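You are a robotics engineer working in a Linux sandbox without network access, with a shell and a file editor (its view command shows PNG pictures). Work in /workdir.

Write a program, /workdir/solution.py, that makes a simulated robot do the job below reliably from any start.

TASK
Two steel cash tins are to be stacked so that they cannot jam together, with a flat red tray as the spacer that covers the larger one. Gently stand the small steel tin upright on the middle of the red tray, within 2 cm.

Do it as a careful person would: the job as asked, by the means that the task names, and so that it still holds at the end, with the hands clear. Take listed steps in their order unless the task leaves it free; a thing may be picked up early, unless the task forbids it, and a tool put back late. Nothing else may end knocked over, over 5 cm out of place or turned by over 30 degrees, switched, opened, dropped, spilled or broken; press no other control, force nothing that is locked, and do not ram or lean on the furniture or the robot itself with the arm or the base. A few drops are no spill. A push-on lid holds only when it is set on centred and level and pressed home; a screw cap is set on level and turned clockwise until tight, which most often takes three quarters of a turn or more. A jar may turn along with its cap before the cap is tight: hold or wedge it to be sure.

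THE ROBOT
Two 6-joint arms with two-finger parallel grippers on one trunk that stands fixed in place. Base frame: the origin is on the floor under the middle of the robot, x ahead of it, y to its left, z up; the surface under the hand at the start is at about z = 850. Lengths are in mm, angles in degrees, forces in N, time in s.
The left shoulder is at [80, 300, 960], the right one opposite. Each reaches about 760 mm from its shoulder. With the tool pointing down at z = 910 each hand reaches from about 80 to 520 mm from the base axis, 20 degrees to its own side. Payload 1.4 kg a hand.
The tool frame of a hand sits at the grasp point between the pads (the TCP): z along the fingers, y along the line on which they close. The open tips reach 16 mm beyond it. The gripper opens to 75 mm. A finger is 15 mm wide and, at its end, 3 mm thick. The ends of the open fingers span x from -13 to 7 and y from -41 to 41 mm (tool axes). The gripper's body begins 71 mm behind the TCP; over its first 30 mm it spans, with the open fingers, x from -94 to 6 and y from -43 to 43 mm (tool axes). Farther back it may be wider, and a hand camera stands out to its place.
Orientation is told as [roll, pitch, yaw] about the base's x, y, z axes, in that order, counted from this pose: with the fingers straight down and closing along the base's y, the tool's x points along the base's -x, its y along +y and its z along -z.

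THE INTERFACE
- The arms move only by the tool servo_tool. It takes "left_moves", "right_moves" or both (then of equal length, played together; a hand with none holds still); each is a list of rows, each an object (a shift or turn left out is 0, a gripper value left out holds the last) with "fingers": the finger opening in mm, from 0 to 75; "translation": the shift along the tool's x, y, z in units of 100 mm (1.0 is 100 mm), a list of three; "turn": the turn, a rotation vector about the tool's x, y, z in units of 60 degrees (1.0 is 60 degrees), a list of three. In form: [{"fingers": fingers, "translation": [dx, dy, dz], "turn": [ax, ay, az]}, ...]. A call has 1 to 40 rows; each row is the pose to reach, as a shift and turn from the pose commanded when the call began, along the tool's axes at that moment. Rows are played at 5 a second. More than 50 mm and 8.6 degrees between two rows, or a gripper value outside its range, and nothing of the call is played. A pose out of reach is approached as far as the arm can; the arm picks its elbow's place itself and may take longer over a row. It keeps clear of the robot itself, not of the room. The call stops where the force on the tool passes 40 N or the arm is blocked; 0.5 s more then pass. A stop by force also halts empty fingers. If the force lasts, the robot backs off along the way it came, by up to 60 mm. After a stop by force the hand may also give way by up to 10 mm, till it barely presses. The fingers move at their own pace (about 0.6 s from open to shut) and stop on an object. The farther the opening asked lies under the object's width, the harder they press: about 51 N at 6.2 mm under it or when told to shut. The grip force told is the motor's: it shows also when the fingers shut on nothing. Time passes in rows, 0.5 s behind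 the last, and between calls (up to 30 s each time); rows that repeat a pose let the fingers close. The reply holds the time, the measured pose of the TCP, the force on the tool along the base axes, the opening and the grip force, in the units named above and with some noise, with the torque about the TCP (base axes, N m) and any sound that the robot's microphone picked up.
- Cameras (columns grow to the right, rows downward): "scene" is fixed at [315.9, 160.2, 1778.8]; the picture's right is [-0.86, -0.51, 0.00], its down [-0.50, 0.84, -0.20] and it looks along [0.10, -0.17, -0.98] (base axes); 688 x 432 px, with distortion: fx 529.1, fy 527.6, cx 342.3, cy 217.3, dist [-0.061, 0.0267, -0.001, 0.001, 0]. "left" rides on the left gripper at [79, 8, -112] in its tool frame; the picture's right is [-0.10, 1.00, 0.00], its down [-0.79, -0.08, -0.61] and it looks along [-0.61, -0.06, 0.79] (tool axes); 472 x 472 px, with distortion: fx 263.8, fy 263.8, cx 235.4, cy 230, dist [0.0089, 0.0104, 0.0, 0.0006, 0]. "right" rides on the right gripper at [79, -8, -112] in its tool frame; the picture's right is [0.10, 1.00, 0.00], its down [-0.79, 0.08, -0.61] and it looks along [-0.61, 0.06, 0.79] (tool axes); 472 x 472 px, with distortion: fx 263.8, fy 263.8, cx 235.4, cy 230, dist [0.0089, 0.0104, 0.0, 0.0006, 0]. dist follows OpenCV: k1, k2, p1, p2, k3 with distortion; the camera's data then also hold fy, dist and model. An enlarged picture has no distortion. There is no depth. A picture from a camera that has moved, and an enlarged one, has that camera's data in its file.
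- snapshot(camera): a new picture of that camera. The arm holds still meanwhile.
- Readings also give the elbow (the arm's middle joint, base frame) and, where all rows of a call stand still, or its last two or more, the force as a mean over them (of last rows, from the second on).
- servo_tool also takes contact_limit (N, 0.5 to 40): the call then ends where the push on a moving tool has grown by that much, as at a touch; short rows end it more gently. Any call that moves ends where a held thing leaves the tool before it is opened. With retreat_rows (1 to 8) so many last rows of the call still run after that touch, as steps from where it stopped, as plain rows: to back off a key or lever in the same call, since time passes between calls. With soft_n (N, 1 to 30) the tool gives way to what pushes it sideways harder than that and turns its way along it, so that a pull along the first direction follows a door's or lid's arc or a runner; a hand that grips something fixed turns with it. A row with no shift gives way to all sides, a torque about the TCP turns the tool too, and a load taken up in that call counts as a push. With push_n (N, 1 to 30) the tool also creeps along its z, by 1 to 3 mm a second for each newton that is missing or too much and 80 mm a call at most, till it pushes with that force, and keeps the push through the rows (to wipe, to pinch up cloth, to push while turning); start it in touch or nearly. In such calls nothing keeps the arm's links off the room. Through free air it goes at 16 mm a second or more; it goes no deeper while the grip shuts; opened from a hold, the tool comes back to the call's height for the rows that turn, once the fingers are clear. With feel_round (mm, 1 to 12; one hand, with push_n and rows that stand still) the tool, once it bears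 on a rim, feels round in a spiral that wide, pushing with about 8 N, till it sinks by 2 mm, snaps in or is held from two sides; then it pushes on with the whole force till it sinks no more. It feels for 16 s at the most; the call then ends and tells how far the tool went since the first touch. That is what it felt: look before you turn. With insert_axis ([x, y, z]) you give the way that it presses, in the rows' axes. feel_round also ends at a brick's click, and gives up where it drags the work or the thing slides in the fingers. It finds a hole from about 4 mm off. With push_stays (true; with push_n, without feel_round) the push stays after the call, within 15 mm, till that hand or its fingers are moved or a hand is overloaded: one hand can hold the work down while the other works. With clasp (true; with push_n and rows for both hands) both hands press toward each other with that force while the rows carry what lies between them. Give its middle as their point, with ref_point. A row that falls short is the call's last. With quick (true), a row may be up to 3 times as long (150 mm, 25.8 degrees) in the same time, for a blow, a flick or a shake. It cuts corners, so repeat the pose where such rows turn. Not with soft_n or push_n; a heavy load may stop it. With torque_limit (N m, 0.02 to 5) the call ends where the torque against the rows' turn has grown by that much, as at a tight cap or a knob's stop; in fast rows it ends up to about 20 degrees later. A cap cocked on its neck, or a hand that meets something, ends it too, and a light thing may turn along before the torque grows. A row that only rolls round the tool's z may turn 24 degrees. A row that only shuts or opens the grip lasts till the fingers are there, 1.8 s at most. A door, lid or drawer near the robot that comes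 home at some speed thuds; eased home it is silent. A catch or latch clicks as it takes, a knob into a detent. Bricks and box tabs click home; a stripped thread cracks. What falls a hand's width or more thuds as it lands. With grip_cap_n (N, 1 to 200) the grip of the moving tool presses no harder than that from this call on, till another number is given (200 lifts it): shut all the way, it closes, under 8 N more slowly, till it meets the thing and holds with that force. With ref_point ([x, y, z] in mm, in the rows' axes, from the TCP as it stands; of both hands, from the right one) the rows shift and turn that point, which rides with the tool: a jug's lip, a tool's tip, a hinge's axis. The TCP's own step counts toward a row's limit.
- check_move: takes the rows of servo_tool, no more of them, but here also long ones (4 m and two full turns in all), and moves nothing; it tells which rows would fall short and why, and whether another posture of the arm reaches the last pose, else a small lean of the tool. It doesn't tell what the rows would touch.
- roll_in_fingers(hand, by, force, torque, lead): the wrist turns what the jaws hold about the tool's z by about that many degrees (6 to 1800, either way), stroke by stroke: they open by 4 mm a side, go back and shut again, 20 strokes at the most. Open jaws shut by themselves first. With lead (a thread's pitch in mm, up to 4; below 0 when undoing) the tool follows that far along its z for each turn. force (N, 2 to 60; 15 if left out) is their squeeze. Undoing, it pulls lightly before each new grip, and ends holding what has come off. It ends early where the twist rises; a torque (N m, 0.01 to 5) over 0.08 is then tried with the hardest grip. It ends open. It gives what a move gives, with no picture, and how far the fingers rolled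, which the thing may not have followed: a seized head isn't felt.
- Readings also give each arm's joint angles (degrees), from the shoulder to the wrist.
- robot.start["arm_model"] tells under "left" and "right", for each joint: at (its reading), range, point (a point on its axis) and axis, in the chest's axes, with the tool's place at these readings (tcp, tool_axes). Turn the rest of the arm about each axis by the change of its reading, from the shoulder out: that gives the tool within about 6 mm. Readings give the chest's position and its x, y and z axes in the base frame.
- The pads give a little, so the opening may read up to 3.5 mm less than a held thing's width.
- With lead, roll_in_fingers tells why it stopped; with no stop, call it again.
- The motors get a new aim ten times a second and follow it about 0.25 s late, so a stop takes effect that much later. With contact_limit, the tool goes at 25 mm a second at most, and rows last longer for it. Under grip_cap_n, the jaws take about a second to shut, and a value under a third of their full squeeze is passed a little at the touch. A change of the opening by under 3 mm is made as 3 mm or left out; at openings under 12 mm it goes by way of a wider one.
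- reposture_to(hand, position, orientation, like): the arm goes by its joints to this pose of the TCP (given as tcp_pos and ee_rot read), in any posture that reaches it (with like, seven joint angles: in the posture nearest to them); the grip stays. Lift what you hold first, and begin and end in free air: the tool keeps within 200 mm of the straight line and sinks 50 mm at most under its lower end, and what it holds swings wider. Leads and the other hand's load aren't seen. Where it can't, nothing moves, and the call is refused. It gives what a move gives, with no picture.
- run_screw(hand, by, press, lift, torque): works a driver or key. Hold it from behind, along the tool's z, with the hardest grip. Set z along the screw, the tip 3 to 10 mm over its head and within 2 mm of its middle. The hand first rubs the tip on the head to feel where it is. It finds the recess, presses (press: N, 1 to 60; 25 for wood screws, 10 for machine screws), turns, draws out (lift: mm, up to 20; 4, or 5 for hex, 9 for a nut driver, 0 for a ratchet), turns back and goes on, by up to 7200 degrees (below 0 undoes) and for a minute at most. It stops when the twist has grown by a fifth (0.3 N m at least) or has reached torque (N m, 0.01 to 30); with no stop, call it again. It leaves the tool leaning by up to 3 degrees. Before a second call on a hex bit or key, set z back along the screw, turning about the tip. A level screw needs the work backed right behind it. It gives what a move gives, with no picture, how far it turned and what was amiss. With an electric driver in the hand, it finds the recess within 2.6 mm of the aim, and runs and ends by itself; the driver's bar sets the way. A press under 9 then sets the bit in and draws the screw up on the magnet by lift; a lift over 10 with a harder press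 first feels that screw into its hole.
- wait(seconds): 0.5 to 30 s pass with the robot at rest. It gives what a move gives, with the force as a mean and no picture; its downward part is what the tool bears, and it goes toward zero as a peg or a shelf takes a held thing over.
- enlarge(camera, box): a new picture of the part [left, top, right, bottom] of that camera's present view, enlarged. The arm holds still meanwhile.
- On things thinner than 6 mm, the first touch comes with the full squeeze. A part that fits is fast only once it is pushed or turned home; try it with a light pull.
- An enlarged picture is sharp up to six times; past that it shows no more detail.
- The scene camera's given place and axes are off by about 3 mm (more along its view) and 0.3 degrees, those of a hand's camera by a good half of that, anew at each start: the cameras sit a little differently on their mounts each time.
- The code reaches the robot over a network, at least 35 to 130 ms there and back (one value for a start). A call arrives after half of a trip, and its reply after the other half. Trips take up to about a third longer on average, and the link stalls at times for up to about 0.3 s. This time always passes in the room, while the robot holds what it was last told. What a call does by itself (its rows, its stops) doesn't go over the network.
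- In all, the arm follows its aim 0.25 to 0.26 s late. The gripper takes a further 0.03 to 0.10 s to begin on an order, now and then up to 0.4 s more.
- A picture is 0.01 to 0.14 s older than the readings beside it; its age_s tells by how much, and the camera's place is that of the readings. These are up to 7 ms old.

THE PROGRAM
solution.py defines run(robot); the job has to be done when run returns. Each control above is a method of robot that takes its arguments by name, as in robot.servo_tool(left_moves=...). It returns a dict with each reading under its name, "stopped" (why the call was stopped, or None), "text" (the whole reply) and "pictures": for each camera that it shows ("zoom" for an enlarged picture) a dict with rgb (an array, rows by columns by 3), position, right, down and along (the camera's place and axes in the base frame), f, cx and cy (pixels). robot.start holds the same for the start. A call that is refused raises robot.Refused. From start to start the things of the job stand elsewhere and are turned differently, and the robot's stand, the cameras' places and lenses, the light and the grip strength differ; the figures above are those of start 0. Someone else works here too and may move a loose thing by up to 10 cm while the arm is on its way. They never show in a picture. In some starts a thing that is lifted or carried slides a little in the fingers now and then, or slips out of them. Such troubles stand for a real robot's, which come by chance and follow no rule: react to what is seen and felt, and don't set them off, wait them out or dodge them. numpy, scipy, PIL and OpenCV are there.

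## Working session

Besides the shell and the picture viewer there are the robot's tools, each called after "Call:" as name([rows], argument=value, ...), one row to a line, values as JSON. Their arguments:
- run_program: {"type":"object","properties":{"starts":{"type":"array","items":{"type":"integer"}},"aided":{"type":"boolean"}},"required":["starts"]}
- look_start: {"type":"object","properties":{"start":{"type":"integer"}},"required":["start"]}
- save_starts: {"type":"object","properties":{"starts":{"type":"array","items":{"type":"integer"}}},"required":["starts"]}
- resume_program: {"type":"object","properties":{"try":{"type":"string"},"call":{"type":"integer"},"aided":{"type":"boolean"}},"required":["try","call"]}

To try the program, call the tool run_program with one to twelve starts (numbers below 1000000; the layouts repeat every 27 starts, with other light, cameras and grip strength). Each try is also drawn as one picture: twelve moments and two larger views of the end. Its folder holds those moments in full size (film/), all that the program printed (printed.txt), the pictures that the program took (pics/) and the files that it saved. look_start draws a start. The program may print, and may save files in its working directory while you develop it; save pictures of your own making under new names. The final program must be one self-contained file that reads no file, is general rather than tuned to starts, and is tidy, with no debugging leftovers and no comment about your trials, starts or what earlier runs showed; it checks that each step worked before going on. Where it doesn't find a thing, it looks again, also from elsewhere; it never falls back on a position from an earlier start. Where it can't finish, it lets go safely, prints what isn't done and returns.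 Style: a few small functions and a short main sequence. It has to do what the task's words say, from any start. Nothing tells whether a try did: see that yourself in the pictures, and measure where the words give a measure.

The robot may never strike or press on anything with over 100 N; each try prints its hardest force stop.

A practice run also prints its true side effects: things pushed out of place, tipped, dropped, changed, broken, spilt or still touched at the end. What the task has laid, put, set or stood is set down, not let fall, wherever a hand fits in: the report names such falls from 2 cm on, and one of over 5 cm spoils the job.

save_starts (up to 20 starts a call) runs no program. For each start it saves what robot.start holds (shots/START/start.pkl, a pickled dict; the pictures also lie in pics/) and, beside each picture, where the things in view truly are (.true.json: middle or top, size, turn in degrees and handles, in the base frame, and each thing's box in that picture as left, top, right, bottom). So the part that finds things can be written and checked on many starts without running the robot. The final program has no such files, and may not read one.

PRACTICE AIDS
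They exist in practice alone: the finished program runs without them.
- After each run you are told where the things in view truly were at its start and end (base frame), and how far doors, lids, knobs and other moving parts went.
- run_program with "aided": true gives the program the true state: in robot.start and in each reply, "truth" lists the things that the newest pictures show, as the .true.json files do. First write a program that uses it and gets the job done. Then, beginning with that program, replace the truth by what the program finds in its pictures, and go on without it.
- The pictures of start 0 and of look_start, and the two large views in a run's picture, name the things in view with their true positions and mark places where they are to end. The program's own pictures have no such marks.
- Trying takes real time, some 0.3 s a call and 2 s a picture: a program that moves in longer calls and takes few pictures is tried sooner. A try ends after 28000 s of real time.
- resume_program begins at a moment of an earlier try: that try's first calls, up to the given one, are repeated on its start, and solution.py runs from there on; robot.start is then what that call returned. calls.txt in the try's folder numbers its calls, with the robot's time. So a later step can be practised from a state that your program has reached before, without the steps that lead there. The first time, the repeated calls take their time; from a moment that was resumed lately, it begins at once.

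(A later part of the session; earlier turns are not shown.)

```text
truly, at the start (base frame, mm): cash tin middle [510.0, -40.0, 867.0], turned -90.0 degrees; cash tray middle [550.0, 150.0, 890.0], turned 0.0 degrees; cash tin middle [550.0, 150.0, 867.0], turned -90.0 degrees; hand vacuum middle [620.0, -309.0, 926.0], turned -85.0 degrees; dusters drawer middle [530.0, 186.0, 695.0], slid to 0.0 (shut 0.0, open 336.0); coin middle [526.0, -66.0, 855.0], turned -118.0 degrees; hand vacuum power button middle [627.0, -389.0, 1002.0], slid to -0.0 (shut 0.0, open 2.0); coin middle [526.0, -40.0, 855.0], turned 8.0 degrees; coin middle [526.0, -14.0, 855.0], turned -136.0 degrees; humidifier middle [770.0, 370.0, 945.0], turned -90.0 degrees; filling jug middle [707.0, 542.0, 920.0], turned 110.0 degrees; kitchen scale tare button middle [714.0, 45.0, 869.0], slid to -0.0 (shut 0.0, open 2.0); bin bags drawer middle [530.0, 186.0, 515.0], slid to 0.0 (shut 0.0, open 336.0); cleaners cupboard door middle [406.0, -319.0, 448.0], turned to 0.0 degrees (shut 0.0, open 100.0)
truly, at the end (base frame, mm): cash tin middle [553.0, 147.0, 905.0], turned -90.0 degrees; cash tray middle [550.0, 150.0, 890.0], turned 0.0 degrees; coin middle [569.0, 173.0, 893.0], turned -136.0 degrees; coin middle [569.0, 146.0, 893.0], turned 8.0 degrees; cash tin middle [550.0, 150.0, 867.0], turned -90.0 degrees; hand vacuum middle [620.0, -309.0, 926.0], turned -85.0 degrees; coin middle [569.0, 119.0, 893.0], turned -119.0 degrees; hand vacuum power button middle [627.0, -389.0, 1002.0], slid to -0.0 (shut 0.0, open 2.0); humidifier dial middle [665.0, 335.0, 900.0], turned to 0.0 degrees (shut 0.0, open 120.0); humidifier lid middle [763.0, 370.0, 1048.0], turned to -0.0 degrees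 (shut 0.0, open 100.0); kitchen scale tare button middle [714.0, 45.0, 869.0], slid to -0.0 (shut 0.0, open 2.0); humidifier middle [770.0, 370.0, 945.0], turned -90.0 degrees; filling jug middle [707.0, 542.0, 920.0], turned 110.0 degrees; cleaners cupboard door middle [406.0, -319.0, 448.0], turned to 0.0 degrees (shut 0.0, open 100.0); kitchen scale middle [800.0, 100.0, 859.0], turned -90.0 degrees
truly, parts that move: dusters drawer slides from 0 (shut) to 336 (open) mm: 0 at the start, 0 to 0 on the way, 0 at the end; hand vacuum power button slides from 0 (shut) to 2 (open) mm: -0 at the start, -0 to -0 on the way, -0 at the end; kitchen scale tare button slides from 0 (shut) to 2 (open) mm: -0 at the start, -0 to -0 on the way, -0 at the end; bin bags drawer slides from 0 (shut) to 336 (open) mm: 0 at the start, 0 to 0 on the way, 0 at the end; cleaners cupboard door turns from 0 (shut) to 100 (open) degrees: 0 at the start, 0 to 0 on the way, 0 at the end; humidifier lid turns from 0 (shut) to 100 (open) degrees: -0 at the start, -0 to -0 on the way, -0 at the end; humidifier dial turns from 0 (shut) to 120 (open) degrees: 0 at the start, 0 to 0 on the way, 0 at the end
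 cmd [5.10e+02 5.00e-01 9.45e+02] off [ -3.4   2.6 -15.6] [1.9, -43.5, -1.3] F [-0.9, 0.0, -2.7] [-0.23, 0.3, -3.32] w 2.0 52.9 t 13.9 
       [('tin', [506.0, -41.0, 910.0], -90.0, 2), ('tray', [550.0, 150.0, 890.0], 0.0, 0)]
pre cmd [500.  190.5 958.9] off [-2.5  0.2 -6.9] [0.8, -43.6, -0.2] F [5.0, -1.8, -0.4] [4.76, -2.01, 0.43] w 2.0 52.9 t 17.2 
       [('tin', [498.0, 148.0, 936.0], -90.0, 2), ('tray', [550.0, 150.0, 890.0], 0.0, 0)]
carry cmd [550.  190.5 948.9] off [-5.7  0.7 -3.2] [0.5, -44.2, -0.1] F [-5.7, 0.6, -1.6] [-6.67, 1.33, -1.88] w 2.0 52.8 t 19.5 
       [('tin', [545.0, 149.0, 930.0], -90.0, 2), ('tray', [550.0, 150.0, 890.0], 0.0, 0)]
lower cmd [550.  190.5 932.9] off [-1.8  0.1  3.3] [0.2, -44.7, 0.1] F [-0.3, -1.1, 1.3] [-0.18, -0.29, 1.87] w 2.0 53.2 t 21.4 
lower6 cmd [550.  190.5 929.9] off [-2.7  0.2  3.3] [0.2, -44.7, 0.0] F [0.4, -1.1, 2.1] [1.3, -1.06, 1.93] w 2.0 52.9 t 22.6 
lower3 cmd [550.  190.5 926.9] off [-2.2  0.3  2.5] [0.2, -44.7, 0.1] F [-0.4, -0.5, 1.4] [-1.42, -0.12, 1.31] w 2.0 53.2 t 23.8 
       [('tin', [549.0, 148.0, 914.0], -90.0, 2), ('tray', [550.0, 150.0, 890.0], 0.0, 0)]
lower0 cmd [550.  190.5 923.9] off [-2.1  0.3  3.1] [0.2, -44.8, 0.1] F [-0.1, -1.8, 1.8] [0.24, -0.56, 1.72] w 2.0 53.0 t 25.1 
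lower-3 cmd [550.  190.5 920.9] off [-2.4  0.7  3.1] [0.2, -44.7, 0.1] F [-0.1, 0.3, 1.2] [0.1, -0.93, 1.81] w 2.0 53.2 t 26.3 
lower-6 cmd [550.  190.5 917.9] off [-2.   0.2  4. ] [0.2, -44.9, 0.1] F [0.7, -0.5, 2.0] [0.29, -0.51, 2.2] w 2.0 53.3 t 27.5 
lower-9 cmd [550.  190.5 914.9] off [-0.2 -0.2  7.2] [0.0, -45.3, 0.2] F [0.1, 0.6, 2.1] [0.12, -0.54, 2.96] w 2.0 53.1 t 28.7 
       [('tin', [551.0, 148.0, 907.0], -90.0, 2), ('tray', [550.0, 150.0, 890.0], 0.0, 0)]
lower-12 cmd [550.  190.5 911.9] off [ 1.3 -0.6 10.2] [-0.2, -45.9, 0.4] F [0.0, -0.5, 2.6] [0.81, -0.46, 3.5] w 2.0 52.7 t 30.0 
open cmd [550.  190.5 911.9] off [ 1.  -0.5  6.8] [-0.1, -45.5, 0.3] F [-0.1, -0.9, 0.8] [-1.89, 0.06, 1.6] w 16.0 0.1 t 31.1 
       [('tin', [553.0, 147.0, 905.0], -90.0, 0), ('tray', [550.0, 150.0, 890.0], 0.0, 0)]
off cmd [550.  190.5 973.9] off [-1.3  0.4 -8.7] [0.5, -43.9, -0.1] F [-0.4, 0.4, -1.9] None w 16.0 0.0 t 33.2 
off2 cmd [400.  250.5 993.9] off [ 4.1 -2.   2. ] [0.1, -45.7, 0.2] F [3.4, -1.7, 1.6] None w 16.0 0.1 t 35.4 
       [('tin', [553.0, 147.0, 905.0], -90.0, 0), ('tray', [550.0, 150.0, 890.0], 0.0, 0)]
       [('tin', [553.0, 147.0, 905.0], -90.0, 0), ('tray', [550.0, 150.0, 890.0], 0.0, 0)]

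start 8: the program ran to its end; ended at 33 s after 34 calls; force stops 0; side effects: none; picture: runs/004_start8/film.png
truly, at the start (base frame, mm): cash tin middle [510.0, -140.0, 867.0], turned -90.0 degrees; cash tray middle [550.0, 50.0, 890.0], turned 0.0 degrees; coin middle [526.0, -166.0, 855.0], turned -118.0 degrees; coin middle [526.0, -140.0, 855.0], turned 8.0 degrees; coin middle [526.0, -114.0, 855.0], turned -136.0 degrees; hand vacuum middle [620.0, -409.0, 926.0], turned -85.0 degrees; humidifier dial middle [665.0, 235.0, 900.0], turned to 0.0 degrees (shut 0.0, open 120.0); cash tin middle [550.0, 50.0, 867.0], turned -90.0 degrees; dusters drawer middle [530.0, 86.0, 695.0], slid to 0.0 (shut 0.0, open 336.0); hand vacuum power button middle [627.0, -489.0, 1002.0], slid to -0.0 (shut 0.0, open 2.0); filling jug middle [707.0, 442.0, 920.0], turned 110.0 degrees; humidifier middle [770.0, 270.0, 945.0], turned -90.0 degrees; kitchen scale tare button middle [714.0, -55.0, 869.0], slid to -0.0 (shut 0.0, open 2.0); humidifier lid middle [763.0, 270.0, 1048.0], turned to -0.0 degrees (shut 0.0, open 100.0); bin bags drawer middle [530.0, 86.0, 515.0], slid to 0.0 (shut 0.0, open 336.0)
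truly, at the end (base frame, mm): cash tin middle [551.0, 61.0, 905.0], turned -91.0 degrees; cash tray middle [552.0, 52.0, 890.0], turned -1.0 degrees; coin middle [567.0, 35.0, 893.0], turned -120.0 degrees; cash tin middle [550.0, 50.0, 867.0], turned -90.0 degrees; coin middle [568.0, 63.0, 893.0], turned 6.0 degrees; coin middle [570.0, 87.0, 893.0], turned -133.0 degrees; humidifier dial middle [665.0, 235.0, 900.0], turned to 0.0 degrees (shut 0.0, open 120.0); dusters drawer middle [530.0, 86.0, 695.0], slid to 0.0 (shut 0.0, open 336.0); kitchen scale tare button middle [714.0, -55.0, 869.0], slid to -0.0 (shut 0.0, open 2.0); filling jug middle [707.0, 442.0, 920.0], turned 110.0 degrees; humidifier middle [770.0, 270.0, 945.0], turned -90.0 degrees; humidifier lid middle [763.0, 270.0, 1048.0], turned to -0.0 degrees (shut 0.0, open 100.0); kitchen scale middle [800.0, 0.0, 859.0], turned -90.0 degrees; bin bags drawer middle [530.0, 86.0, 515.0], slid to 0.0 (shut 0.0, open 336.0)
truly, parts that move: humidifier dial turns from 0 (shut) to 120 (open) degrees: 0 at the start, 0 to 0 on the way, 0 at the end; dusters drawer slides from 0 (shut) to 336 (open) mm: 0 at the start, 0 to 0 on the way, 0 at the end; hand vacuum power button slides from 0 (shut) to 2 (open) mm: -0 at the start, -0 to -0 on the way, -0 at the end; kitchen scale tare button slides from 0 (shut) to 2 (open) mm: -0 at the start, -0 to -0 on the way, -0 at the end; humidifier lid turns from 0 (shut) to 100 (open) degrees: -0 at the start, -0 to -0 on the way, -0 at the end; bin bags drawer slides from 0 (shut) to 336 (open) mm: 0 at the start, 0 to 0 on the way, 0 at the end
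0.0], 0.0, 0)]
lift cmd [ 510.  -180.5  945. ] off [ -4.8  -1.2 -12. ] [-0.7, -43.4, 0.2] F [0.5, 0.3, -2.4] [-0.18, 0.39, -3.44] w 1.8 51.7 t 12.2 
       [('tin', [504.0, -137.0, 916.0], -91.0, 3), ('tray', [550.0, 50.0, 890.0], 0.0, 0)]
pre cmd [500.    9.5 958.6] off [-2.5 -2.8 -1.5] [-0.3, -44.3, 0.7] F [-4.4, -3.9, -1.5] [-4.95, -5.1, -2.44] w 1.8 52.2 t 15.4 
       [('tin', [496.0, 52.0, 940.0], -91.0, 4), ('tray', [550.0, 50.0, 890.0], 0.0, 0)]
carry cmd [550.    9.5 948.6] off [-4.2 -0.6 -1.1] [-0.5, -44.7, 0.2] F [-5.8, -4.0, -2.3] [-7.46, -5.11, -2.67] w 1.8 52.2 t 17.6 
       [('tin', [544.0, 55.0, 929.0], -91.0, 4), ('tray', [550.0, 50.0, 890.0], 0.0, 0)]
lower cmd [550.    9.5 932.6] off [-3.3 -0.2  2.3] [-0.6, -44.6, 0.2] F [0.7, 1.3, 0.0] [1.4, 2.42, 1.27] w 1.8 52.5 t 19.4 
lower6 cmd [550.    9.5 929.6] off [-4.  -1.   1.4] [-0.7, -44.5, 0.3] F [-1.5, -0.6, -0.1] [-1.24, -0.43, 0.46] w 1.8 52.3 t 20.6 
lower3 cmd [550.    9.5 926.6] off [-2.4  0.1  4.5] [-0.4, -44.8, 0.1] F [0.9, 0.2, 0.8] [0.25, 1.3, 1.89] w 1.8 52.1 t 21.7 
       [('tin', [545.0, 56.0, 913.0], -91.0, 4), ('tray', [550.0, 50.0, 890.0], 0.0, 0)]
lower0 cmd [550.    9.5 923.6] off [-2.8 -0.2  4.8] [-0.4, -44.8, 0.1] F [0.4, 0.9, 1.1] [-0.03, 1.22, 1.52] w 1.8 51.7 t 22.9 
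lower-3 cmd [550.    9.5 920.6] off [-2.1  0.1  5.6] [-0.2, -45.0, -0.1] F [0.7, 1.0, 1.6] [0.56, 1.07, 1.58] w 1.8 52.5 t 24.1 
lower-6 cmd [550.    9.5 917.6] off [-0.5  0.9  8.3] [0.2, -45.3, -0.4] F [0.8, 0.8, 2.2] [0.05, 1.31, 2.25] w 1.8 52.3 t 25.2 
lower-9 cmd [550.    9.5 914.6] off [ 0.8  2.  10.8] [0.7, -45.8, -0.7] F [1.4, 1.6, 2.1] [1.32, 1.98, 3.06] w 1.8 52.2 t 26.4 
       [('tin', [549.0, 59.0, 908.0], -91.0, 4), ('tray', [551.0, 51.0, 890.0], 0.0, 0)]
lower-12 cmd [550.    9.5 911.6] off [ 2.7  3.  13.2] [1.1, -46.3, -0.9] F [3.3, 2.7, 4.1] [2.88, 3.99, 3.87] w 1.8 51.2 t 27.6 
open cmd [550.    9.5 911.6] off [ 2.2  2.8 12.3] [1.1, -46.2, -0.9] F [2.0, 2.8, 2.6] [2.06, 2.39, 2.45] w 15.8 0.1 t 28.8 
       [('tin', [551.0, 61.0, 905.0], -91.0, 0), ('tray', [552.0, 52.0, 890.0], -1.0, 0)]
off cmd [550.    9.5 973.6] off [-0.4  0.8  4.5] [0.4, -45.6, -0.4] F [-5.1, -4.3, -3.5] None w 15.8 0.2 t 30.8 
off2 cmd [400.  -50.5 993.6] off [ 2.9  1.4 -1.5] [0.1, -45.0, 0.1] F [3.4, 2.5, 1.5] None w 15.8 0.1 t 32.9 
       [('tin', [551.0, 61.0, 905.0], -91.0, 0), ('tray', [552.0, 52.0, 890.0], -1.0, 0)]
       [('tin', [551.0, 61.0, 905.0], -91.0, 0), ('tray', [552.0, 52.0, 890.0], -1.0, 0)]

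start 9: the program ran to its end; ended at 35 s after 34 calls; force stops 0; side effects: none; picture: runs/004_start9/film.png
truly, at the start (base frame, mm): cash tin middle [510.0, -140.0, 867.0], turned -90.0 degrees; cash tray middle [550.0, 50.0, 890.0], turned 0.0 degrees; coin middle [526.0, -166.0, 855.0], turned -118.0 degrees; coin middle [526.0, -140.0, 855.0], turned 8.0 degrees; coin middle [526.0, -114.0, 855.0], turned -136.0 degrees; hand vacuum middle [620.0, -409.0, 926.0], turned -85.0 degrees; humidifier dial middle [665.0, 235.0, 900.0], turned to 0.0 degrees (shut 0.0, open 120.0); cash tin middle [550.0, 50.0, 867.0], turned -90.0 degrees; dusters drawer middle [530.0, 86.0, 695.0], slid to 0.0 (shut 0.0, open 336.0); filling jug middle [707.0, 442.0, 920.0], turned 110.0 degrees; humidifier middle [770.0, 270.0, 945.0], turned -90.0 degrees; kitchen scale tare button middle [714.0, -55.0, 869.0], slid to -0.0 (shut 0.0, open 2.0); humidifier lid middle [763.0, 270.0, 1048.0], turned to -0.0 degrees (shut 0.0, open 100.0)
truly, at the end (base frame, mm): cash tin middle [555.0, 52.0, 905.0], turned -90.0 degrees; cash tray middle [550.0, 50.0, 890.0], turned 0.0 degrees; coin middle [571.0, 26.0, 893.0], turned -118.0 degrees; coin middle [571.0, 52.0, 893.0], turned 8.0 degrees; cash tin middle [550.0, 50.0, 867.0], turned -90.0 degrees; coin middle [571.0, 78.0, 893.0], turned -136.0 degrees; humidifier dial middle [665.0, 235.0, 900.0], turned to 0.0 degrees (shut 0.0, open 120.0); dusters drawer middle [530.0, 86.0, 695.0], slid to 0.0 (shut 0.0, open 336.0); kitchen scale tare button middle [714.0, -55.0, 869.0], slid to -0.0 (shut 0.0, open 2.0); filling jug middle [707.0, 442.0, 920.0], turned 110.0 degrees; humidifier middle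 [770.0, 270.0, 945.0], turned -90.0 degrees; humidifier lid middle [763.0, 270.0, 1048.0], turned to -0.0 degrees (shut 0.0, open 100.0); kitchen scale middle [800.0, 0.0, 859.0], turned -90.0 degrees
truly, parts that move: humidifier dial turns from 0 (shut) to 120 (open) degrees: 0 at the start, 0 to 0 on the way, 0 at the end; dusters drawer slides from 0 (shut) to 336 (open) mm: 0 at the start, 0 to 0 on the way, 0 at the end; kitchen scale tare button slides from 0 (shut) to 2 (open) mm: -0 at the start, -0 to -0 on the way, -0 at the end; humidifier lid turns from 0 (shut) to 100 (open) degrees: -0 at the start, -0 to -0 on the way, -0 at the end; bin bags drawer slides from 0 (shut) to 336 (open) mm: 0 at the start, 0 to 0 on the way, 0 at the end
, 890.0], 0.0, 0)]
lift cmd [ 510.  -180.5  945. ] off [ -4.4  -0.2 -11.8] [-0.4, -43.3, 0.2] F [-0.6, 0.3, -1.9] [-0.85, -0.15, -3.69] w 2.0 60.4 t 12.9 
       [('tin', [504.0, -142.0, 913.0], -90.0, 3), ('tray', [550.0, 50.0, 890.0], 0.0, 0)]
pre cmd [500.    9.5 959.2] off [-1.7 -2.4 -0.5] [0.0, -44.4, 0.4] F [-4.5, -4.7, -2.4] [-5.23, -5.51, -2.44] w 2.0 59.7 t 16.2 
       [('tin', [499.0, 41.0, 938.0], -89.0, 3), ('tray', [550.0, 50.0, 890.0], 0.0, 0)]
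carry cmd [550.    9.5 949.2] off [-2.8  0.   0. ] [-0.2, -44.9, 0.0] F [-5.5, -4.5, -2.3] [-7.17, -5.32, -3.02] w 2.0 59.9 t 18.5 
       [('tin', [546.0, 46.0, 928.0], -90.0, 3), ('tray', [550.0, 50.0, 890.0], 0.0, 0)]
lower cmd [550.    9.5 933.2] off [-2.8 -0.7  0.3] [-0.6, -44.6, 0.2] F [1.0, 2.0, 0.8] [2.59, 3.31, 1.45] w 2.0 59.8 t 20.4 
lower6 cmd [550.    9.5 930.2] off [-2.4 -0.5  1.9] [-0.5, -44.7, 0.2] F [0.6, 1.1, 0.6] [1.98, 2.46, 1.62] w 2.0 60.4 t 21.6 
lower3 cmd [550.    9.5 927.2] off [-2.5 -0.7  1.3] [-0.5, -44.7, 0.2] F [-0.5, 0.1, -0.2] [-0.62, -0.55, 0.31] w 2.0 59.6 t 22.8 
       [('tin', [547.0, 46.0, 908.0], -90.0, 3), ('tray', [550.0, 50.0, 890.0], 0.0, 0)]
lower0 cmd [550.    9.5 924.2] off [-1.   0.4  3.6] [-0.1, -45.1, -0.1] F [1.4, 3.0, 1.7] [1.8, 2.31, 2.04] w 2.0 60.8 t 24.1 
lower-3 cmd [550.    9.5 921.2] off [0.  1.1 6.2] [0.2, -45.3, -0.3] F [1.7, 2.0, 2.0] [1.75, 2.34, 2.39] w 2.0 59.8 t 25.3 
lower-6 cmd [550.    9.5 918.2] off [1.9 3.  8.6] [0.9, -45.9, -0.8] F [1.7, 2.4, 2.5] [2.38, 2.56, 3.08] w 2.0 59.7 t 26.5 
lower-9 cmd [550.    9.5 915.2] off [ 3.2  4.1 11.2] [1.4, -46.3, -1.2] F [3.7, 4.1, 3.8] [4.92, 4.87, 4.11] w 2.0 60.4 t 27.7 
       [('tin', [553.0, 51.0, 907.0], -90.0, 2), ('tray', [550.0, 50.0, 890.0], 0.0, 0)]
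lower-12 cmd [550.    9.5 912.2] off [ 4.5  5.2 13.6] [1.9, -46.7, -1.5] F [4.3, 3.5, 3.7] [3.84, 3.77, 3.99] w 2.0 60.5 t 29.0 
open cmd [550.    9.5 912.2] off [ 4.   5.4 14. ] [1.9, -46.6, -1.5] F [-0.3, 0.0, 0.2] [-1.27, -0.8, -0.37] w 16.0 0.1 t 30.6 
       [('tin', [555.0, 52.0, 905.0], -90.0, 0), ('tray', [550.0, 50.0, 890.0], 0.0, 0)]
off cmd [550.    9.5 974.2] off [-0.9  0.7  5. ] [0.8, -45.7, -0.7] F [-5.7, -3.5, -1.5] None w 16.0 0.0 t 32.7 
off2 cmd [400.  -50.5 994.2] off [ 1.6  0.9 -1.9] [-0.1, -44.6, 0.2] F [4.9, 4.4, 1.5] None w 16.0 0.1 t 34.9 
       [('tin', [555.0, 52.0, 905.0], -90.0, 0), ('tray', [550.0, 50.0, 890.0], 0.0, 0)]
       [('tin', [555.0, 52.0, 905.0], -90.0, 0), ('tray', [550.0, 50.0, 890.0], 0.0, 0)]

start 10: the program ran to its end; ended at 35 s after 34 calls; force stops 0; side effects: none; picture: runs/004_start10/film.png
truly, at the start (base frame, mm): cash tin middle [510.0, -40.0, 867.0], turned -90.0 degrees; cash tray middle [550.0, 150.0, 890.0], turned 0.0 degrees; cash tin middle [550.0, 150.0, 867.0], turned -90.0 degrees; hand vacuum middle [620.0, -309.0, 926.0], turned -85.0 degrees; dusters drawer middle [530.0, 186.0, 695.0], slid to 0.0 (shut 0.0, open 336.0); coin middle [526.0, -66.0, 855.0], turned -118.0 degrees; humidifier dial middle [665.0, 335.0, 900.0], turned to 0.0 degrees (shut 0.0, open 120.0); hand vacuum power button middle [627.0, -389.0, 1002.0], slid to -0.0 (shut 0.0, open 2.0); coin middle [526.0, -40.0, 855.0], turned 8.0 degrees; coin middle [526.0, -14.0, 855.0], turned -136.0 degrees; humidifier middle [770.0, 370.0, 945.0], turned -90.0 degrees; filling jug middle [707.0, 542.0, 920.0], turned 110.0 degrees; humidifier lid middle [763.0, 370.0, 1048.0], turned to -0.0 degrees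 (shut 0.0, open 100.0); kitchen scale tare button middle [714.0, 45.0, 869.0], slid to -0.0 (shut 0.0, open 2.0); bin bags drawer middle [530.0, 186.0, 515.0], slid to 0.0 (shut 0.0, open 336.0); cleaners cupboard door middle [406.0, -319.0, 448.0], turned to 0.0 degrees (shut 0.0, open 100.0)
truly, at the end (base frame, mm): cash tin middle [552.0, 150.0, 905.0], turned -89.0 degrees; cash tray middle [550.0, 150.0, 890.0], turned 0.0 degrees; coin middle [567.0, 176.0, 893.0], turned -136.0 degrees; coin middle [567.0, 150.0, 893.0], turned 8.0 degrees; cash tin middle [550.0, 150.0, 867.0], turned -90.0 degrees; coin middle [567.0, 124.0, 893.0], turned -118.0 degrees; hand vacuum middle [620.0, -309.0, 926.0], turned -85.0 degrees; hand vacuum power button middle [627.0, -389.0, 1002.0], slid to -0.0 (shut 0.0, open 2.0); humidifier dial middle [665.0, 335.0, 900.0], turned to 0.0 degrees (shut 0.0, open 120.0); dusters drawer middle [530.0, 186.0, 695.0], slid to 0.0 (shut 0.0, open 336.0); humidifier lid middle [763.0, 370.0, 1048.0], turned to -0.0 degrees (shut 0.0, open 100.0); humidifier middle [770.0, 370.0, 945.0], turned -90.0 degrees; kitchen scale tare button middle [714.0, 45.0, 869.0], slid to -0.0 (shut 0.0, open 2.0); filling jug middle [707.0, 542.0, 920.0], turned 110.0 degrees; cleaners cupboard door middle [406.0, -319.0, 448.0], turned to 0.0 degrees (shut 0.0, open 100.0); kitchen scale middle [800.0, 100.0, 859.0], turned -90.0 degrees
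truly, parts that move: dusters drawer slides from 0 (shut) to 336 (open) mm: 0 at the start, 0 to 0 on the way, 0 at the end; humidifier dial turns from 0 (shut) to 120 (open) degrees: 0 at the start, 0 to 0 on the way, 0 at the end; hand vacuum power button slides from 0 (shut) to 2 (open) mm: -0 at the start, -0 to -0 on the way, -0 at the end; humidifier lid turns from 0 (shut) to 100 (open) degrees: -0 at the start, -0 to -0 on the way, -0 at the end; kitchen scale tare button slides from 0 (shut) to 2 (open) mm: -0 at the start, -0 to -0 on the way, -0 at the end; bin bags drawer slides from 0 (shut) to 336 (open) mm: 0 at the start, 0 to 0 on the way, 0 at the end; cleaners cupboard door turns from 0 (shut) to 100 (open) degrees: 0 at the start, 0 to 0 on the way, 0 at the end
2 5.00e-01 9.45e+02] off [ -2.4   0.9 -14.6] [1.2, -43.6, -0.9] F [-0.3, -1.0, -2.4] [0.25, -0.31, -3.14] w 2.1 51.0 t 13.4 
       [('tin', [507.0, -33.0, 907.0], -90.0, 5), ('tray', [550.0, 150.0, 890.0], 0.0, 0)]
pre cmd [500.  190.5 961.9] off [-1.3 -0.1 -8. ] [0.8, -43.6, -0.4] F [4.1, -1.2, -0.2] [5.17, -2.56, 0.41] w 2.1 50.5 t 16.6 
       [('tin', [497.0, 152.0, 931.0], -89.0, 5), ('tray', [550.0, 150.0, 890.0], 0.0, 0)]
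carry cmd [550.  190.5 951.9] off [-3.9 -0.3 -2.2] [0.3, -44.8, -0.1] F [-5.7, 0.5, -1.6] [-6.06, 1.0, -2.0] w 2.1 50.8 t 18.9 
       [('tin', [545.0, 150.0, 927.0], -89.0, 4), ('tray', [550.0, 150.0, 890.0], 0.0, 0)]
lower cmd [550.  190.5 935.9] off [-2.5  0.1  3.6] [0.3, -44.8, -0.1] F [-0.9, -0.6, 1.3] [-0.45, -0.39, 1.4] w 2.1 51.0 t 20.9 
lower6 cmd [550.  190.5 932.9] off [-2.7  0.   4.6] [0.3, -44.8, -0.1] F [-0.8, -0.7, 0.9] [-0.45, -0.59, 1.41] w 2.1 50.9 t 22.1 
lower3 cmd [550.  190.5 929.9] off [-1.9 -0.5  3.9] [0.3, -44.8, -0.1] F [1.0, 0.5, 2.2] [-0.04, -0.5, 1.45] w 2.1 50.9 t 23.2 
       [('tin', [547.0, 151.0, 912.0], -89.0, 3), ('tray', [550.0, 150.0, 890.0], 0.0, 0)]
lower0 cmd [550.  190.5 926.9] off [-1.6 -0.1  3.3] [0.3, -44.9, 0.0] F [-0.2, -0.4, 1.3] [-0.24, -0.72, 1.71] w 2.1 51.1 t 24.5 
lower-3 cmd [550.  190.5 923.9] off [ 0.2 -0.7  5.9] [0.0, -45.5, 0.1] F [0.6, -0.8, 1.6] [-0.34, -0.59, 1.6] w 2.1 50.9 t 25.6 
lower-6 cmd [550.  190.5 920.9] off [ 1.3 -1.   7.9] [-0.2, -46.0, 0.3] F [0.6, -1.1, 2.0] [1.63, -0.77, 2.53] w 2.1 50.8 t 26.8 
lower-9 cmd [550.  190.5 917.9] off [ 1.6 -1.1 10.6] [-0.3, -46.1, 0.3] F [-0.4, -0.4, 2.0] [-1.07, 0.06, 2.93] w 2.1 51.1 t 28.0 
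       [('tin', [551.0, 150.0, 907.0], -89.0, 2), ('tray', [550.0, 150.0, 890.0], 0.0, 0)]
lower-12 cmd [550.  190.5 914.9] off [ 2.1 -1.4 13.2] [-0.4, -46.3, 0.4] F [-0.1, -0.5, 3.7] [-0.71, -0.45, 3.56] w 2.1 51.3 t 29.3 
open cmd [550.  190.5 914.9] off [ 2.  -1.2 11. ] [-0.3, -46.1, 0.3] F [0.2, -1.5, 1.7] [-1.38, -0.31, 2.14] w 16.1 0.0 t 30.4 
       [('tin', [552.0, 150.0, 905.0], -89.0, 0), ('tray', [550.0, 150.0, 890.0], 0.0, 0)]
off cmd [550.  190.5 976.9] off [-0.4  0.  -9.2] [0.5, -44.0, -0.2] F [2.0, -2.0, -2.1] None w 16.1 0.0 t 32.5 
off2 cmd [400.  250.5 996.9] off [ 3.1 -0.3  1.4] [0.1, -45.3, 0.3] F [3.0, -2.4, 2.5] None w 16.1 0.1 t 34.6 
       [('tin', [552.0, 150.0, 905.0], -89.0, 0), ('tray', [550.0, 150.0, 890.0], 0.0, 0)]
       [('tin', [552.0, 150.0, 905.0], -89.0, 0), ('tray', [550.0, 150.0, 890.0], 0.0, 0)]

start 12: the program ran to its end; ended at 35 s after 34 calls; force stops 0; side effects: none; picture: runs/004_start12/film.png
truly, at the start (base frame, mm): cash tin middle [510.0, -40.0, 867.0], turned -90.0 degrees; cash tray middle [550.0, 150.0, 890.0], turned 0.0 degrees; cash tin middle [550.0, 150.0, 867.0], turned -90.0 degrees; hand vacuum middle [620.0, -309.0, 926.0], turned -85.0 degrees; dusters drawer middle [530.0, 186.0, 695.0], slid to 0.0 (shut 0.0, open 336.0); coin middle [526.0, -66.0, 855.0], turned -118.0 degrees; humidifier dial middle [665.0, 335.0, 900.0], turned to 0.0 degrees (shut 0.0, open 120.0); hand vacuum power button middle [627.0, -389.0, 1002.0], slid to -0.0 (shut 0.0, open 2.0); coin middle [526.0, -40.0, 855.0], turned 8.0 degrees; coin middle [526.0, -14.0, 855.0], turned -136.0 degrees; humidifier middle [770.0, 370.0, 945.0], turned -90.0 degrees; filling jug middle [707.0, 542.0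, 920.0], turned 110.0 degrees; humidifier lid middle [763.0, 370.0, 1048.0], turned to -0.0 degrees (shut 0.0, open 100.0); kitchen scale tare button middle [714.0, 45.0, 869.0], slid to -0.0 (shut 0.0, open 2.0); bin bags drawer middle [530.0, 186.0, 515.0], slid to 0.0 (shut 0.0, open 336.0); cleaners cupboard door middle [406.0, -319.0, 448.0], turned to 0.0 degrees (shut 0.0, open 100.0)
truly, at the end (base frame, mm): cash tin middle [557.0, 152.0, 905.0], turned -89.0 degrees; cash tray middle [551.0, 150.0, 890.0], turned 0.0 degrees; coin middle [572.0, 176.0, 893.0], turned -136.0 degrees; cash tin middle [551.0, 150.0, 867.0], turned -90.0 degrees; coin middle [573.0, 147.0, 893.0], turned 3.0 degrees; hand vacuum middle [620.0, -309.0, 926.0], turned -85.0 degrees; coin middle [577.0, 125.0, 893.0], turned -107.0 degrees; hand vacuum power button middle [627.0, -389.0, 1002.0], slid to -0.0 (shut 0.0, open 2.0); humidifier dial middle [665.0, 335.0, 900.0], turned to 0.0 degrees (shut 0.0, open 120.0); dusters drawer middle [530.0, 186.0, 695.0], slid to 0.0 (shut 0.0, open 336.0); humidifier lid middle [763.0, 370.0, 1048.0], turned to -0.0 degrees (shut 0.0, open 100.0); kitchen scale tare button middle [714.0, 45.0, 869.0], slid to -0.0 (shut 0.0, open 2.0); humidifier middle [770.0, 370.0, 945.0], turned -90.0 degrees; filling jug middle [707.0, 542.0, 920.0], turned 110.0 degrees; cleaners cupboard door middle [406.0, -319.0, 448.0], turned to 0.0 degrees (shut 0.0, open 100.0); kitchen scale middle [800.0, 100.0, 859.0], turned -90.0 degrees
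truly, parts that move: dusters drawer slides from 0 (shut) to 336 (open) mm: 0 at the start, 0 to 0 on the way, 0 at the end; humidifier dial turns from 0 (shut) to 120 (open) degrees: 0 at the start, 0 to 0 on the way, 0 at the end; hand vacuum power button slides from 0 (shut) to 2 (open) mm: -0 at the start, -0 to -0 on the way, -0 at the end; humidifier lid turns from 0 (shut) to 100 (open) degrees: -0 at the start, -0 to -0 on the way, -0 at the end; kitchen scale tare button slides from 0 (shut) to 2 (open) mm: -0 at the start, -0 to -0 on the way, -0 at the end; bin bags drawer slides from 0 (shut) to 336 (open) mm: 0 at the start, 0 to 0 on the way, 0 at the end; cleaners cupboard door turns from 0 (shut) to 100 (open) degrees: 0 at the start, 0 to 0 on the way, 0 at the end
02 5.00e-01 9.45e+02] off [ -3.4   1.8 -15.6] [1.7, -43.7, -1.1] F [0.7, -0.4, -3.1] [0.15, -0.49, -2.93] w 2.2 53.9 t 13.3 
       [('tin', [506.0, -28.0, 906.0], -89.0, 3), ('tray', [550.0, 150.0, 890.0], 0.0, 0)]
pre cmd [500.  190.5 961.6] off [-2.9  0.1 -6.7] [1.2, -43.5, -0.5] F [3.7, -1.6, -0.9] [4.05, -2.08, -0.16] w 2.2 53.9 t 16.6 
       [('tin', [493.0, 154.0, 934.0], -89.0, 1), ('tray', [550.0, 150.0, 890.0], 0.0, 0)]
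carry cmd [550.  190.5 951.6] off [-2.8  0.4  0.1] [0.6, -44.9, -0.1] F [-5.0, 0.2, -1.3] [-6.12, 1.09, -1.92] w 2.2 53.9 t 18.8 
       [('tin', [544.0, 154.0, 925.0], -89.0, 6), ('tray', [550.0, 150.0, 890.0], 0.0, 0)]
lower cmd [550.  190.5 935.6] off [-2.1  0.   3.3] [0.6, -44.8, -0.1] F [0.2, -0.7, 1.6] [-0.29, -0.41, 1.72] w 2.2 54.8 t 20.6 
lower6 cmd [550.  190.5 932.6] off [-0.8 -0.4  6.3] [0.4, -45.2, 0.0] F [-1.8, -0.8, 2.0] [-0.29, -0.56, 2.21] w 2.2 54.0 t 21.8 
lower3 cmd [550.  190.5 929.6] off [ 0.6 -0.7  9.5] [0.3, -45.6, 0.1] F [0.0, -0.5, 3.3] [-0.13, -0.33, 2.93] w 2.2 54.6 t 23.0 
       [('tin', [549.0, 153.0, 907.0], -89.0, 4), ('tray', [550.0, 150.0, 890.0], 0.0, 0)]
lower0 cmd [550.  190.5 926.6] off [ 2.3 -1.2 12.3] [0.1, -46.1, 0.2] F [-0.5, -0.2, 3.8] [-0.25, -0.41, 4.66] w 2.2 54.1 t 24.2 
lower-3 cmd [550.  190.5 923.6] off [ 4.3 -1.6 15.7] [-0.2, -46.8, 0.4] F [0.6, -1.2, 4.6] [0.82, -0.94, 5.1] w 2.2 54.1 t 25.4 
lower-6 cmd [550.  190.5 920.6] off [ 4.9 -1.7 18.8] [-0.3, -47.1, 0.5] F [0.6, -0.7, 5.8] [0.91, -0.66, 5.86] w 2.2 54.1 t 26.5 
lower-9 cmd [550.  190.5 917.6] off [ 6.1 -2.2 21.2] [-0.4, -47.4, 0.5] F [1.3, -0.8, 6.6] [0.66, -0.76, 6.42] w 2.2 53.9 t 27.7 
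       [('tin', [555.0, 152.0, 908.0], -89.0, 4), ('tray', [551.0, 150.0, 890.0], 0.0, 0)]
lower-12 cmd [550.  190.5 914.6] off [ 7.2 -2.2 23.3] [-0.5, -48.0, 0.6] F [0.5, -1.1, 6.5] [1.39, -0.88, 6.62] w 2.2 54.2 t 28.9 
open cmd [550.  190.5 914.6] off [ 7.7 -3.  25.2] [-0.5, -48.2, 0.5] F [-0.2, 0.7, 2.0] [1.49, -0.36, 1.01] w 16.1 0.1 t 30.3 
       [('tin', [557.0, 152.0, 905.0], -89.0, 0), ('tray', [551.0, 150.0, 890.0], 0.0, 0)]
off cmd [550.  190.5 976.6] off [-4.3  0.4 -8.1] [-0.1, -47.3, 0.2] F [0.7, -0.9, -2.3] None w 16.1 0.1 t 32.3 
off2 cmd [400.  250.5 996.6] off [-0.6 -1.  -6.3] [-0.5, -48.5, 0.8] F [2.9, -2.1, 1.4] None w 16.1 0.1 t 34.5 
       [('tin', [557.0, 152.0, 905.0], -89.0, 0), ('tray', [551.0, 150.0, 890.0], 0.0, 0)]
       [('tin', [557.0, 152.0, 905.0], -89.0, 0), ('tray', [551.0, 150.0, 890.0], 0.0, 0)]

start 13: the program ran to its end; ended at 34 s after 34 calls; force stops 0; side effects: none; picture: runs/004_start13/film.png
truly, at the start (base frame, mm): cash tin middle [460.0, 10.0, 867.0], turned -90.0 degrees; cash tray middle [500.0, 200.0, 890.0], turned 0.0 degrees; hand vacuum middle [570.0, -259.0, 926.0], turned -85.0 degrees; cash tin middle [500.0, 200.0, 867.0], turned -90.0 degrees; dusters drawer middle [480.0, 236.0, 695.0], slid to 0.0 (shut 0.0, open 336.0); coin middle [476.0, -16.0, 855.0], turned -118.0 degrees; coin middle [476.0, 36.0, 855.0], turned -136.0 degrees; humidifier dial middle [615.0, 385.0, 900.0], turned to 0.0 degrees (shut 0.0, open 120.0); coin middle [476.0, 10.0, 855.0], turned 8.0 degrees; kitchen scale tare button middle [664.0, 95.0, 869.0], slid to -0.0 (shut 0.0, open 2.0); bin bags drawer middle [480.0, 236.0, 515.0], slid to 0.0 (shut 0.0, open 336.0); humidifier middle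 [720.0, 420.0, 945.0], turned -90.0 degrees; cleaners cupboard door middle [356.0, -269.0, 448.0], turned to 0.0 degrees (shut 0.0, open 100.0); room shampoo bottle middle [830.0, -200.0, 924.0], turned -90.0 degrees
truly, at the end (base frame, mm): cash tin middle [502.0, 201.0, 905.0], turned -88.0 degrees; cash tray middle [500.0, 200.0, 890.0], turned 0.0 degrees; hand vacuum middle [570.0, -259.0, 926.0], turned -85.0 degrees; coin middle [517.0, 228.0, 893.0], turned -134.0 degrees; coin middle [518.0, 202.0, 893.0], turned 10.0 degrees; cash tin middle [500.0, 200.0, 867.0], turned -90.0 degrees; coin middle [518.0, 176.0, 893.0], turned -115.0 degrees; humidifier dial middle [615.0, 385.0, 900.0], turned to 0.0 degrees (shut 0.0, open 120.0); dusters drawer middle [480.0, 236.0, 695.0], slid to 0.0 (shut 0.0, open 336.0); humidifier lid middle [713.0, 420.0, 1048.0], turned to -0.0 degrees (shut 0.0, open 100.0); kitchen scale tare button middle [664.0, 95.0, 869.0], slid to -0.0 (shut 0.0, open 2.0); humidifier middle [720.0, 420.0, 945.0], turned -90.0 degrees; filling jug middle [657.0, 592.0, 920.0], turned 110.0 degrees; cleaners cupboard door middle [356.0, -269.0, 448.0], turned to 0.0 degrees (shut 0.0, open 100.0); kitchen scale middle [750.0, 150.0, 859.0], turned -90.0 degrees; room shampoo bottle middle [830.0, -200.0, 924.0], turned -90.0 degrees
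truly, parts that move: dusters drawer slides from 0 (shut) to 336 (open) mm: 0 at the start, 0 to 0 on the way, 0 at the end; humidifier dial turns from 0 (shut) to 120 (open) degrees: 0 at the start, 0 to 0 on the way, 0 at the end; kitchen scale tare button slides from 0 (shut) to 2 (open) mm: -0 at the start, -0 to -0 on the way, -0 at the end; bin bags drawer slides from 0 (shut) to 336 (open) mm: 0 at the start, 0 to 0 on the way, 0 at the end; cleaners cupboard door turns from 0 (shut) to 100 (open) degrees: 0 at the start, 0 to 0 on the way, 0 at the end; humidifier lid turns from 0 (shut) to 100 (open) degrees: -0 at the start, -0 to -0 on the way, -0 at the end
, 0.0, 0)]
lift cmd [460.   50.5 945. ] off [ -2.1   1.8 -12.4] [1.6, -43.7, -1.0] F [1.2, -1.7, -2.0] [1.56, -2.12, -2.82] w 2.1 58.7 t 12.8 
       [('tin', [457.0, 19.0, 911.0], -89.0, 2), ('tray', [500.0, 200.0, 890.0], 0.0, 0)]
pre cmd [450.  240.5 960.3] off [-2.1  1.3 -5.5] [0.6, -43.7, 0.0] F [2.9, -1.6, 0.3] [3.64, -1.58, -0.23] w 2.1 59.3 t 16.0 
       [('tin', [445.0, 201.0, 936.0], -88.0, 2), ('tray', [500.0, 200.0, 890.0], 0.0, 0)]
carry cmd [500.  240.5 950.3] off [-5.4  2.5 -3.8] [0.4, -44.0, 0.1] F [-3.6, -0.1, -1.0] [-4.49, -0.15, -1.41] w 2.1 58.5 t 18.2 
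       [('tin', [492.0, 203.0, 929.0], -88.0, 2), ('tray', [500.0, 200.0, 890.0], 0.0, 0)]
lower cmd [500.  240.5 934.3] off [-1.9  1.2  2.9] [0.3, -44.6, 0.2] F [-0.6, 0.4, 1.8] [-0.22, -0.1, 1.93] w 2.1 58.7 t 20.0 
lower6 cmd [500.  240.5 931.3] off [-1.5  1.   2.7] [0.3, -44.6, 0.2] F [-0.3, -0.4, 1.0] [0.18, -0.12, 1.96] w 2.1 59.0 t 21.1 
lower3 cmd [500.  240.5 928.3] off [-2.3  1.3  2.4] [0.3, -44.6, 0.2] F [-0.4, -0.4, 1.0] [0.12, -0.38, 1.44] w 2.1 58.4 t 22.3 
       [('tin', [496.0, 202.0, 912.0], -88.0, 2), ('tray', [500.0, 200.0, 890.0], 0.0, 0)]
lower0 cmd [500.  240.5 925.3] off [-1.5  1.1  3.2] [0.3, -44.7, 0.2] F [-0.7, -0.1, 1.4] [0.34, 0.32, 1.94] w 2.1 59.1 t 23.5 
lower-3 cmd [500.  240.5 922.3] off [-2.3  1.3  2.9] [0.3, -44.6, 0.2] F [-0.2, -0.6, 1.8] [0.14, -0.54, 1.82] w 2.1 58.6 t 24.6 
lower-6 cmd [500.  240.5 919.3] off [0.3 1.  5.2] [0.2, -45.2, 0.3] F [0.2, -0.1, 3.3] [-0.73, -0.25, 2.33] w 2.1 59.1 t 25.8 
lower-9 cmd [500.  240.5 916.3] off [1.6 0.7 7.7] [0.0, -45.6, 0.4] F [-0.8, -0.1, 2.3] [-0.18, -0.18, 2.55] w 2.1 59.1 t 26.9 
       [('tin', [500.0, 201.0, 906.0], -88.0, 2), ('tray', [500.0, 200.0, 890.0], 0.0, 0)]
lower-12 cmd [500.  240.5 913.3] off [ 3.2  0.4 10.7] [-0.1, -46.0, 0.5] F [-0.5, 0.0, 3.7] [-0.19, -0.36, 3.97] w 2.1 58.9 t 28.1 
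open cmd [500.  240.5 913.3] off [2.3 0.4 9. ] [0.1, -45.9, 0.2] F [-1.9, 0.3, 3.0] [-0.97, 0.03, 2.83] w 16.2 0.0 t 29.3 
       [('tin', [502.0, 201.0, 905.0], -88.0, 0), ('tray', [500.0, 200.0, 890.0], 0.0, 0)]
off cmd [500.  240.5 975.3] off [-1.3  1.5 -8.2] [0.5, -44.1, -0.1] F [0.3, -0.9, -3.2] None w 16.2 0.1 t 31.3 
off2 cmd [350.  300.5 995.3] off [2.6 0.  1.8] [0.2, -45.3, 0.0] F [2.0, -1.2, 2.2] None w 16.2 0.1 t 33.4 
       [('tin', [502.0, 201.0, 905.0], -88.0, 0), ('tray', [500.0, 200.0, 890.0], 0.0, 0)]
       [('tin', [502.0, 201.0, 905.0], -88.0, 0), ('tray', [500.0, 200.0, 890.0], 0.0, 0)]

start 15: the program ran to its end; ended at 34 s after 34 calls; force stops 0; side effects: none; picture: runs/004_start15/film.png
truly, at the start (base frame, mm): cash tin middle [460.0, -90.0, 867.0], turned -90.0 degrees; cash tray middle [500.0, 100.0, 890.0], turned 0.0 degrees; hand vacuum middle [570.0, -359.0, 926.0], turned -85.0 degrees; coin middle [476.0, -116.0, 855.0], turned -118.0 degrees; humidifier dial middle [615.0, 285.0, 900.0], turned to 0.0 degrees (shut 0.0, open 120.0); cash tin middle [500.0, 100.0, 867.0], turned -90.0 degrees; coin middle [476.0, -90.0, 855.0], turned 8.0 degrees; coin middle [476.0, -64.0, 855.0], turned -136.0 degrees; hand vacuum power button middle [577.0, -439.0, 1002.0], slid to -0.0 (shut 0.0, open 2.0); dusters drawer middle [480.0, 136.0, 695.0], slid to 0.0 (shut 0.0, open 336.0); humidifier middle [720.0, 320.0, 945.0], turned -90.0 degrees; filling jug middle [657.0, 492.0, 920.0], turned 110.0 degrees; humidifier lid middle [713.0, 320.0, 1048.0], turned to -0.0 degrees (shut 0.0, open 100.0); kitchen scale tare button middle [664.0, -5.0, 869.0], slid to -0.0 (shut 0.0, open 2.0); bin bags drawer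 middle [480.0, 136.0, 515.0], slid to 0.0 (shut 0.0, open 336.0); room shampoo bottle middle [830.0, -300.0, 924.0], turned -90.0 degrees
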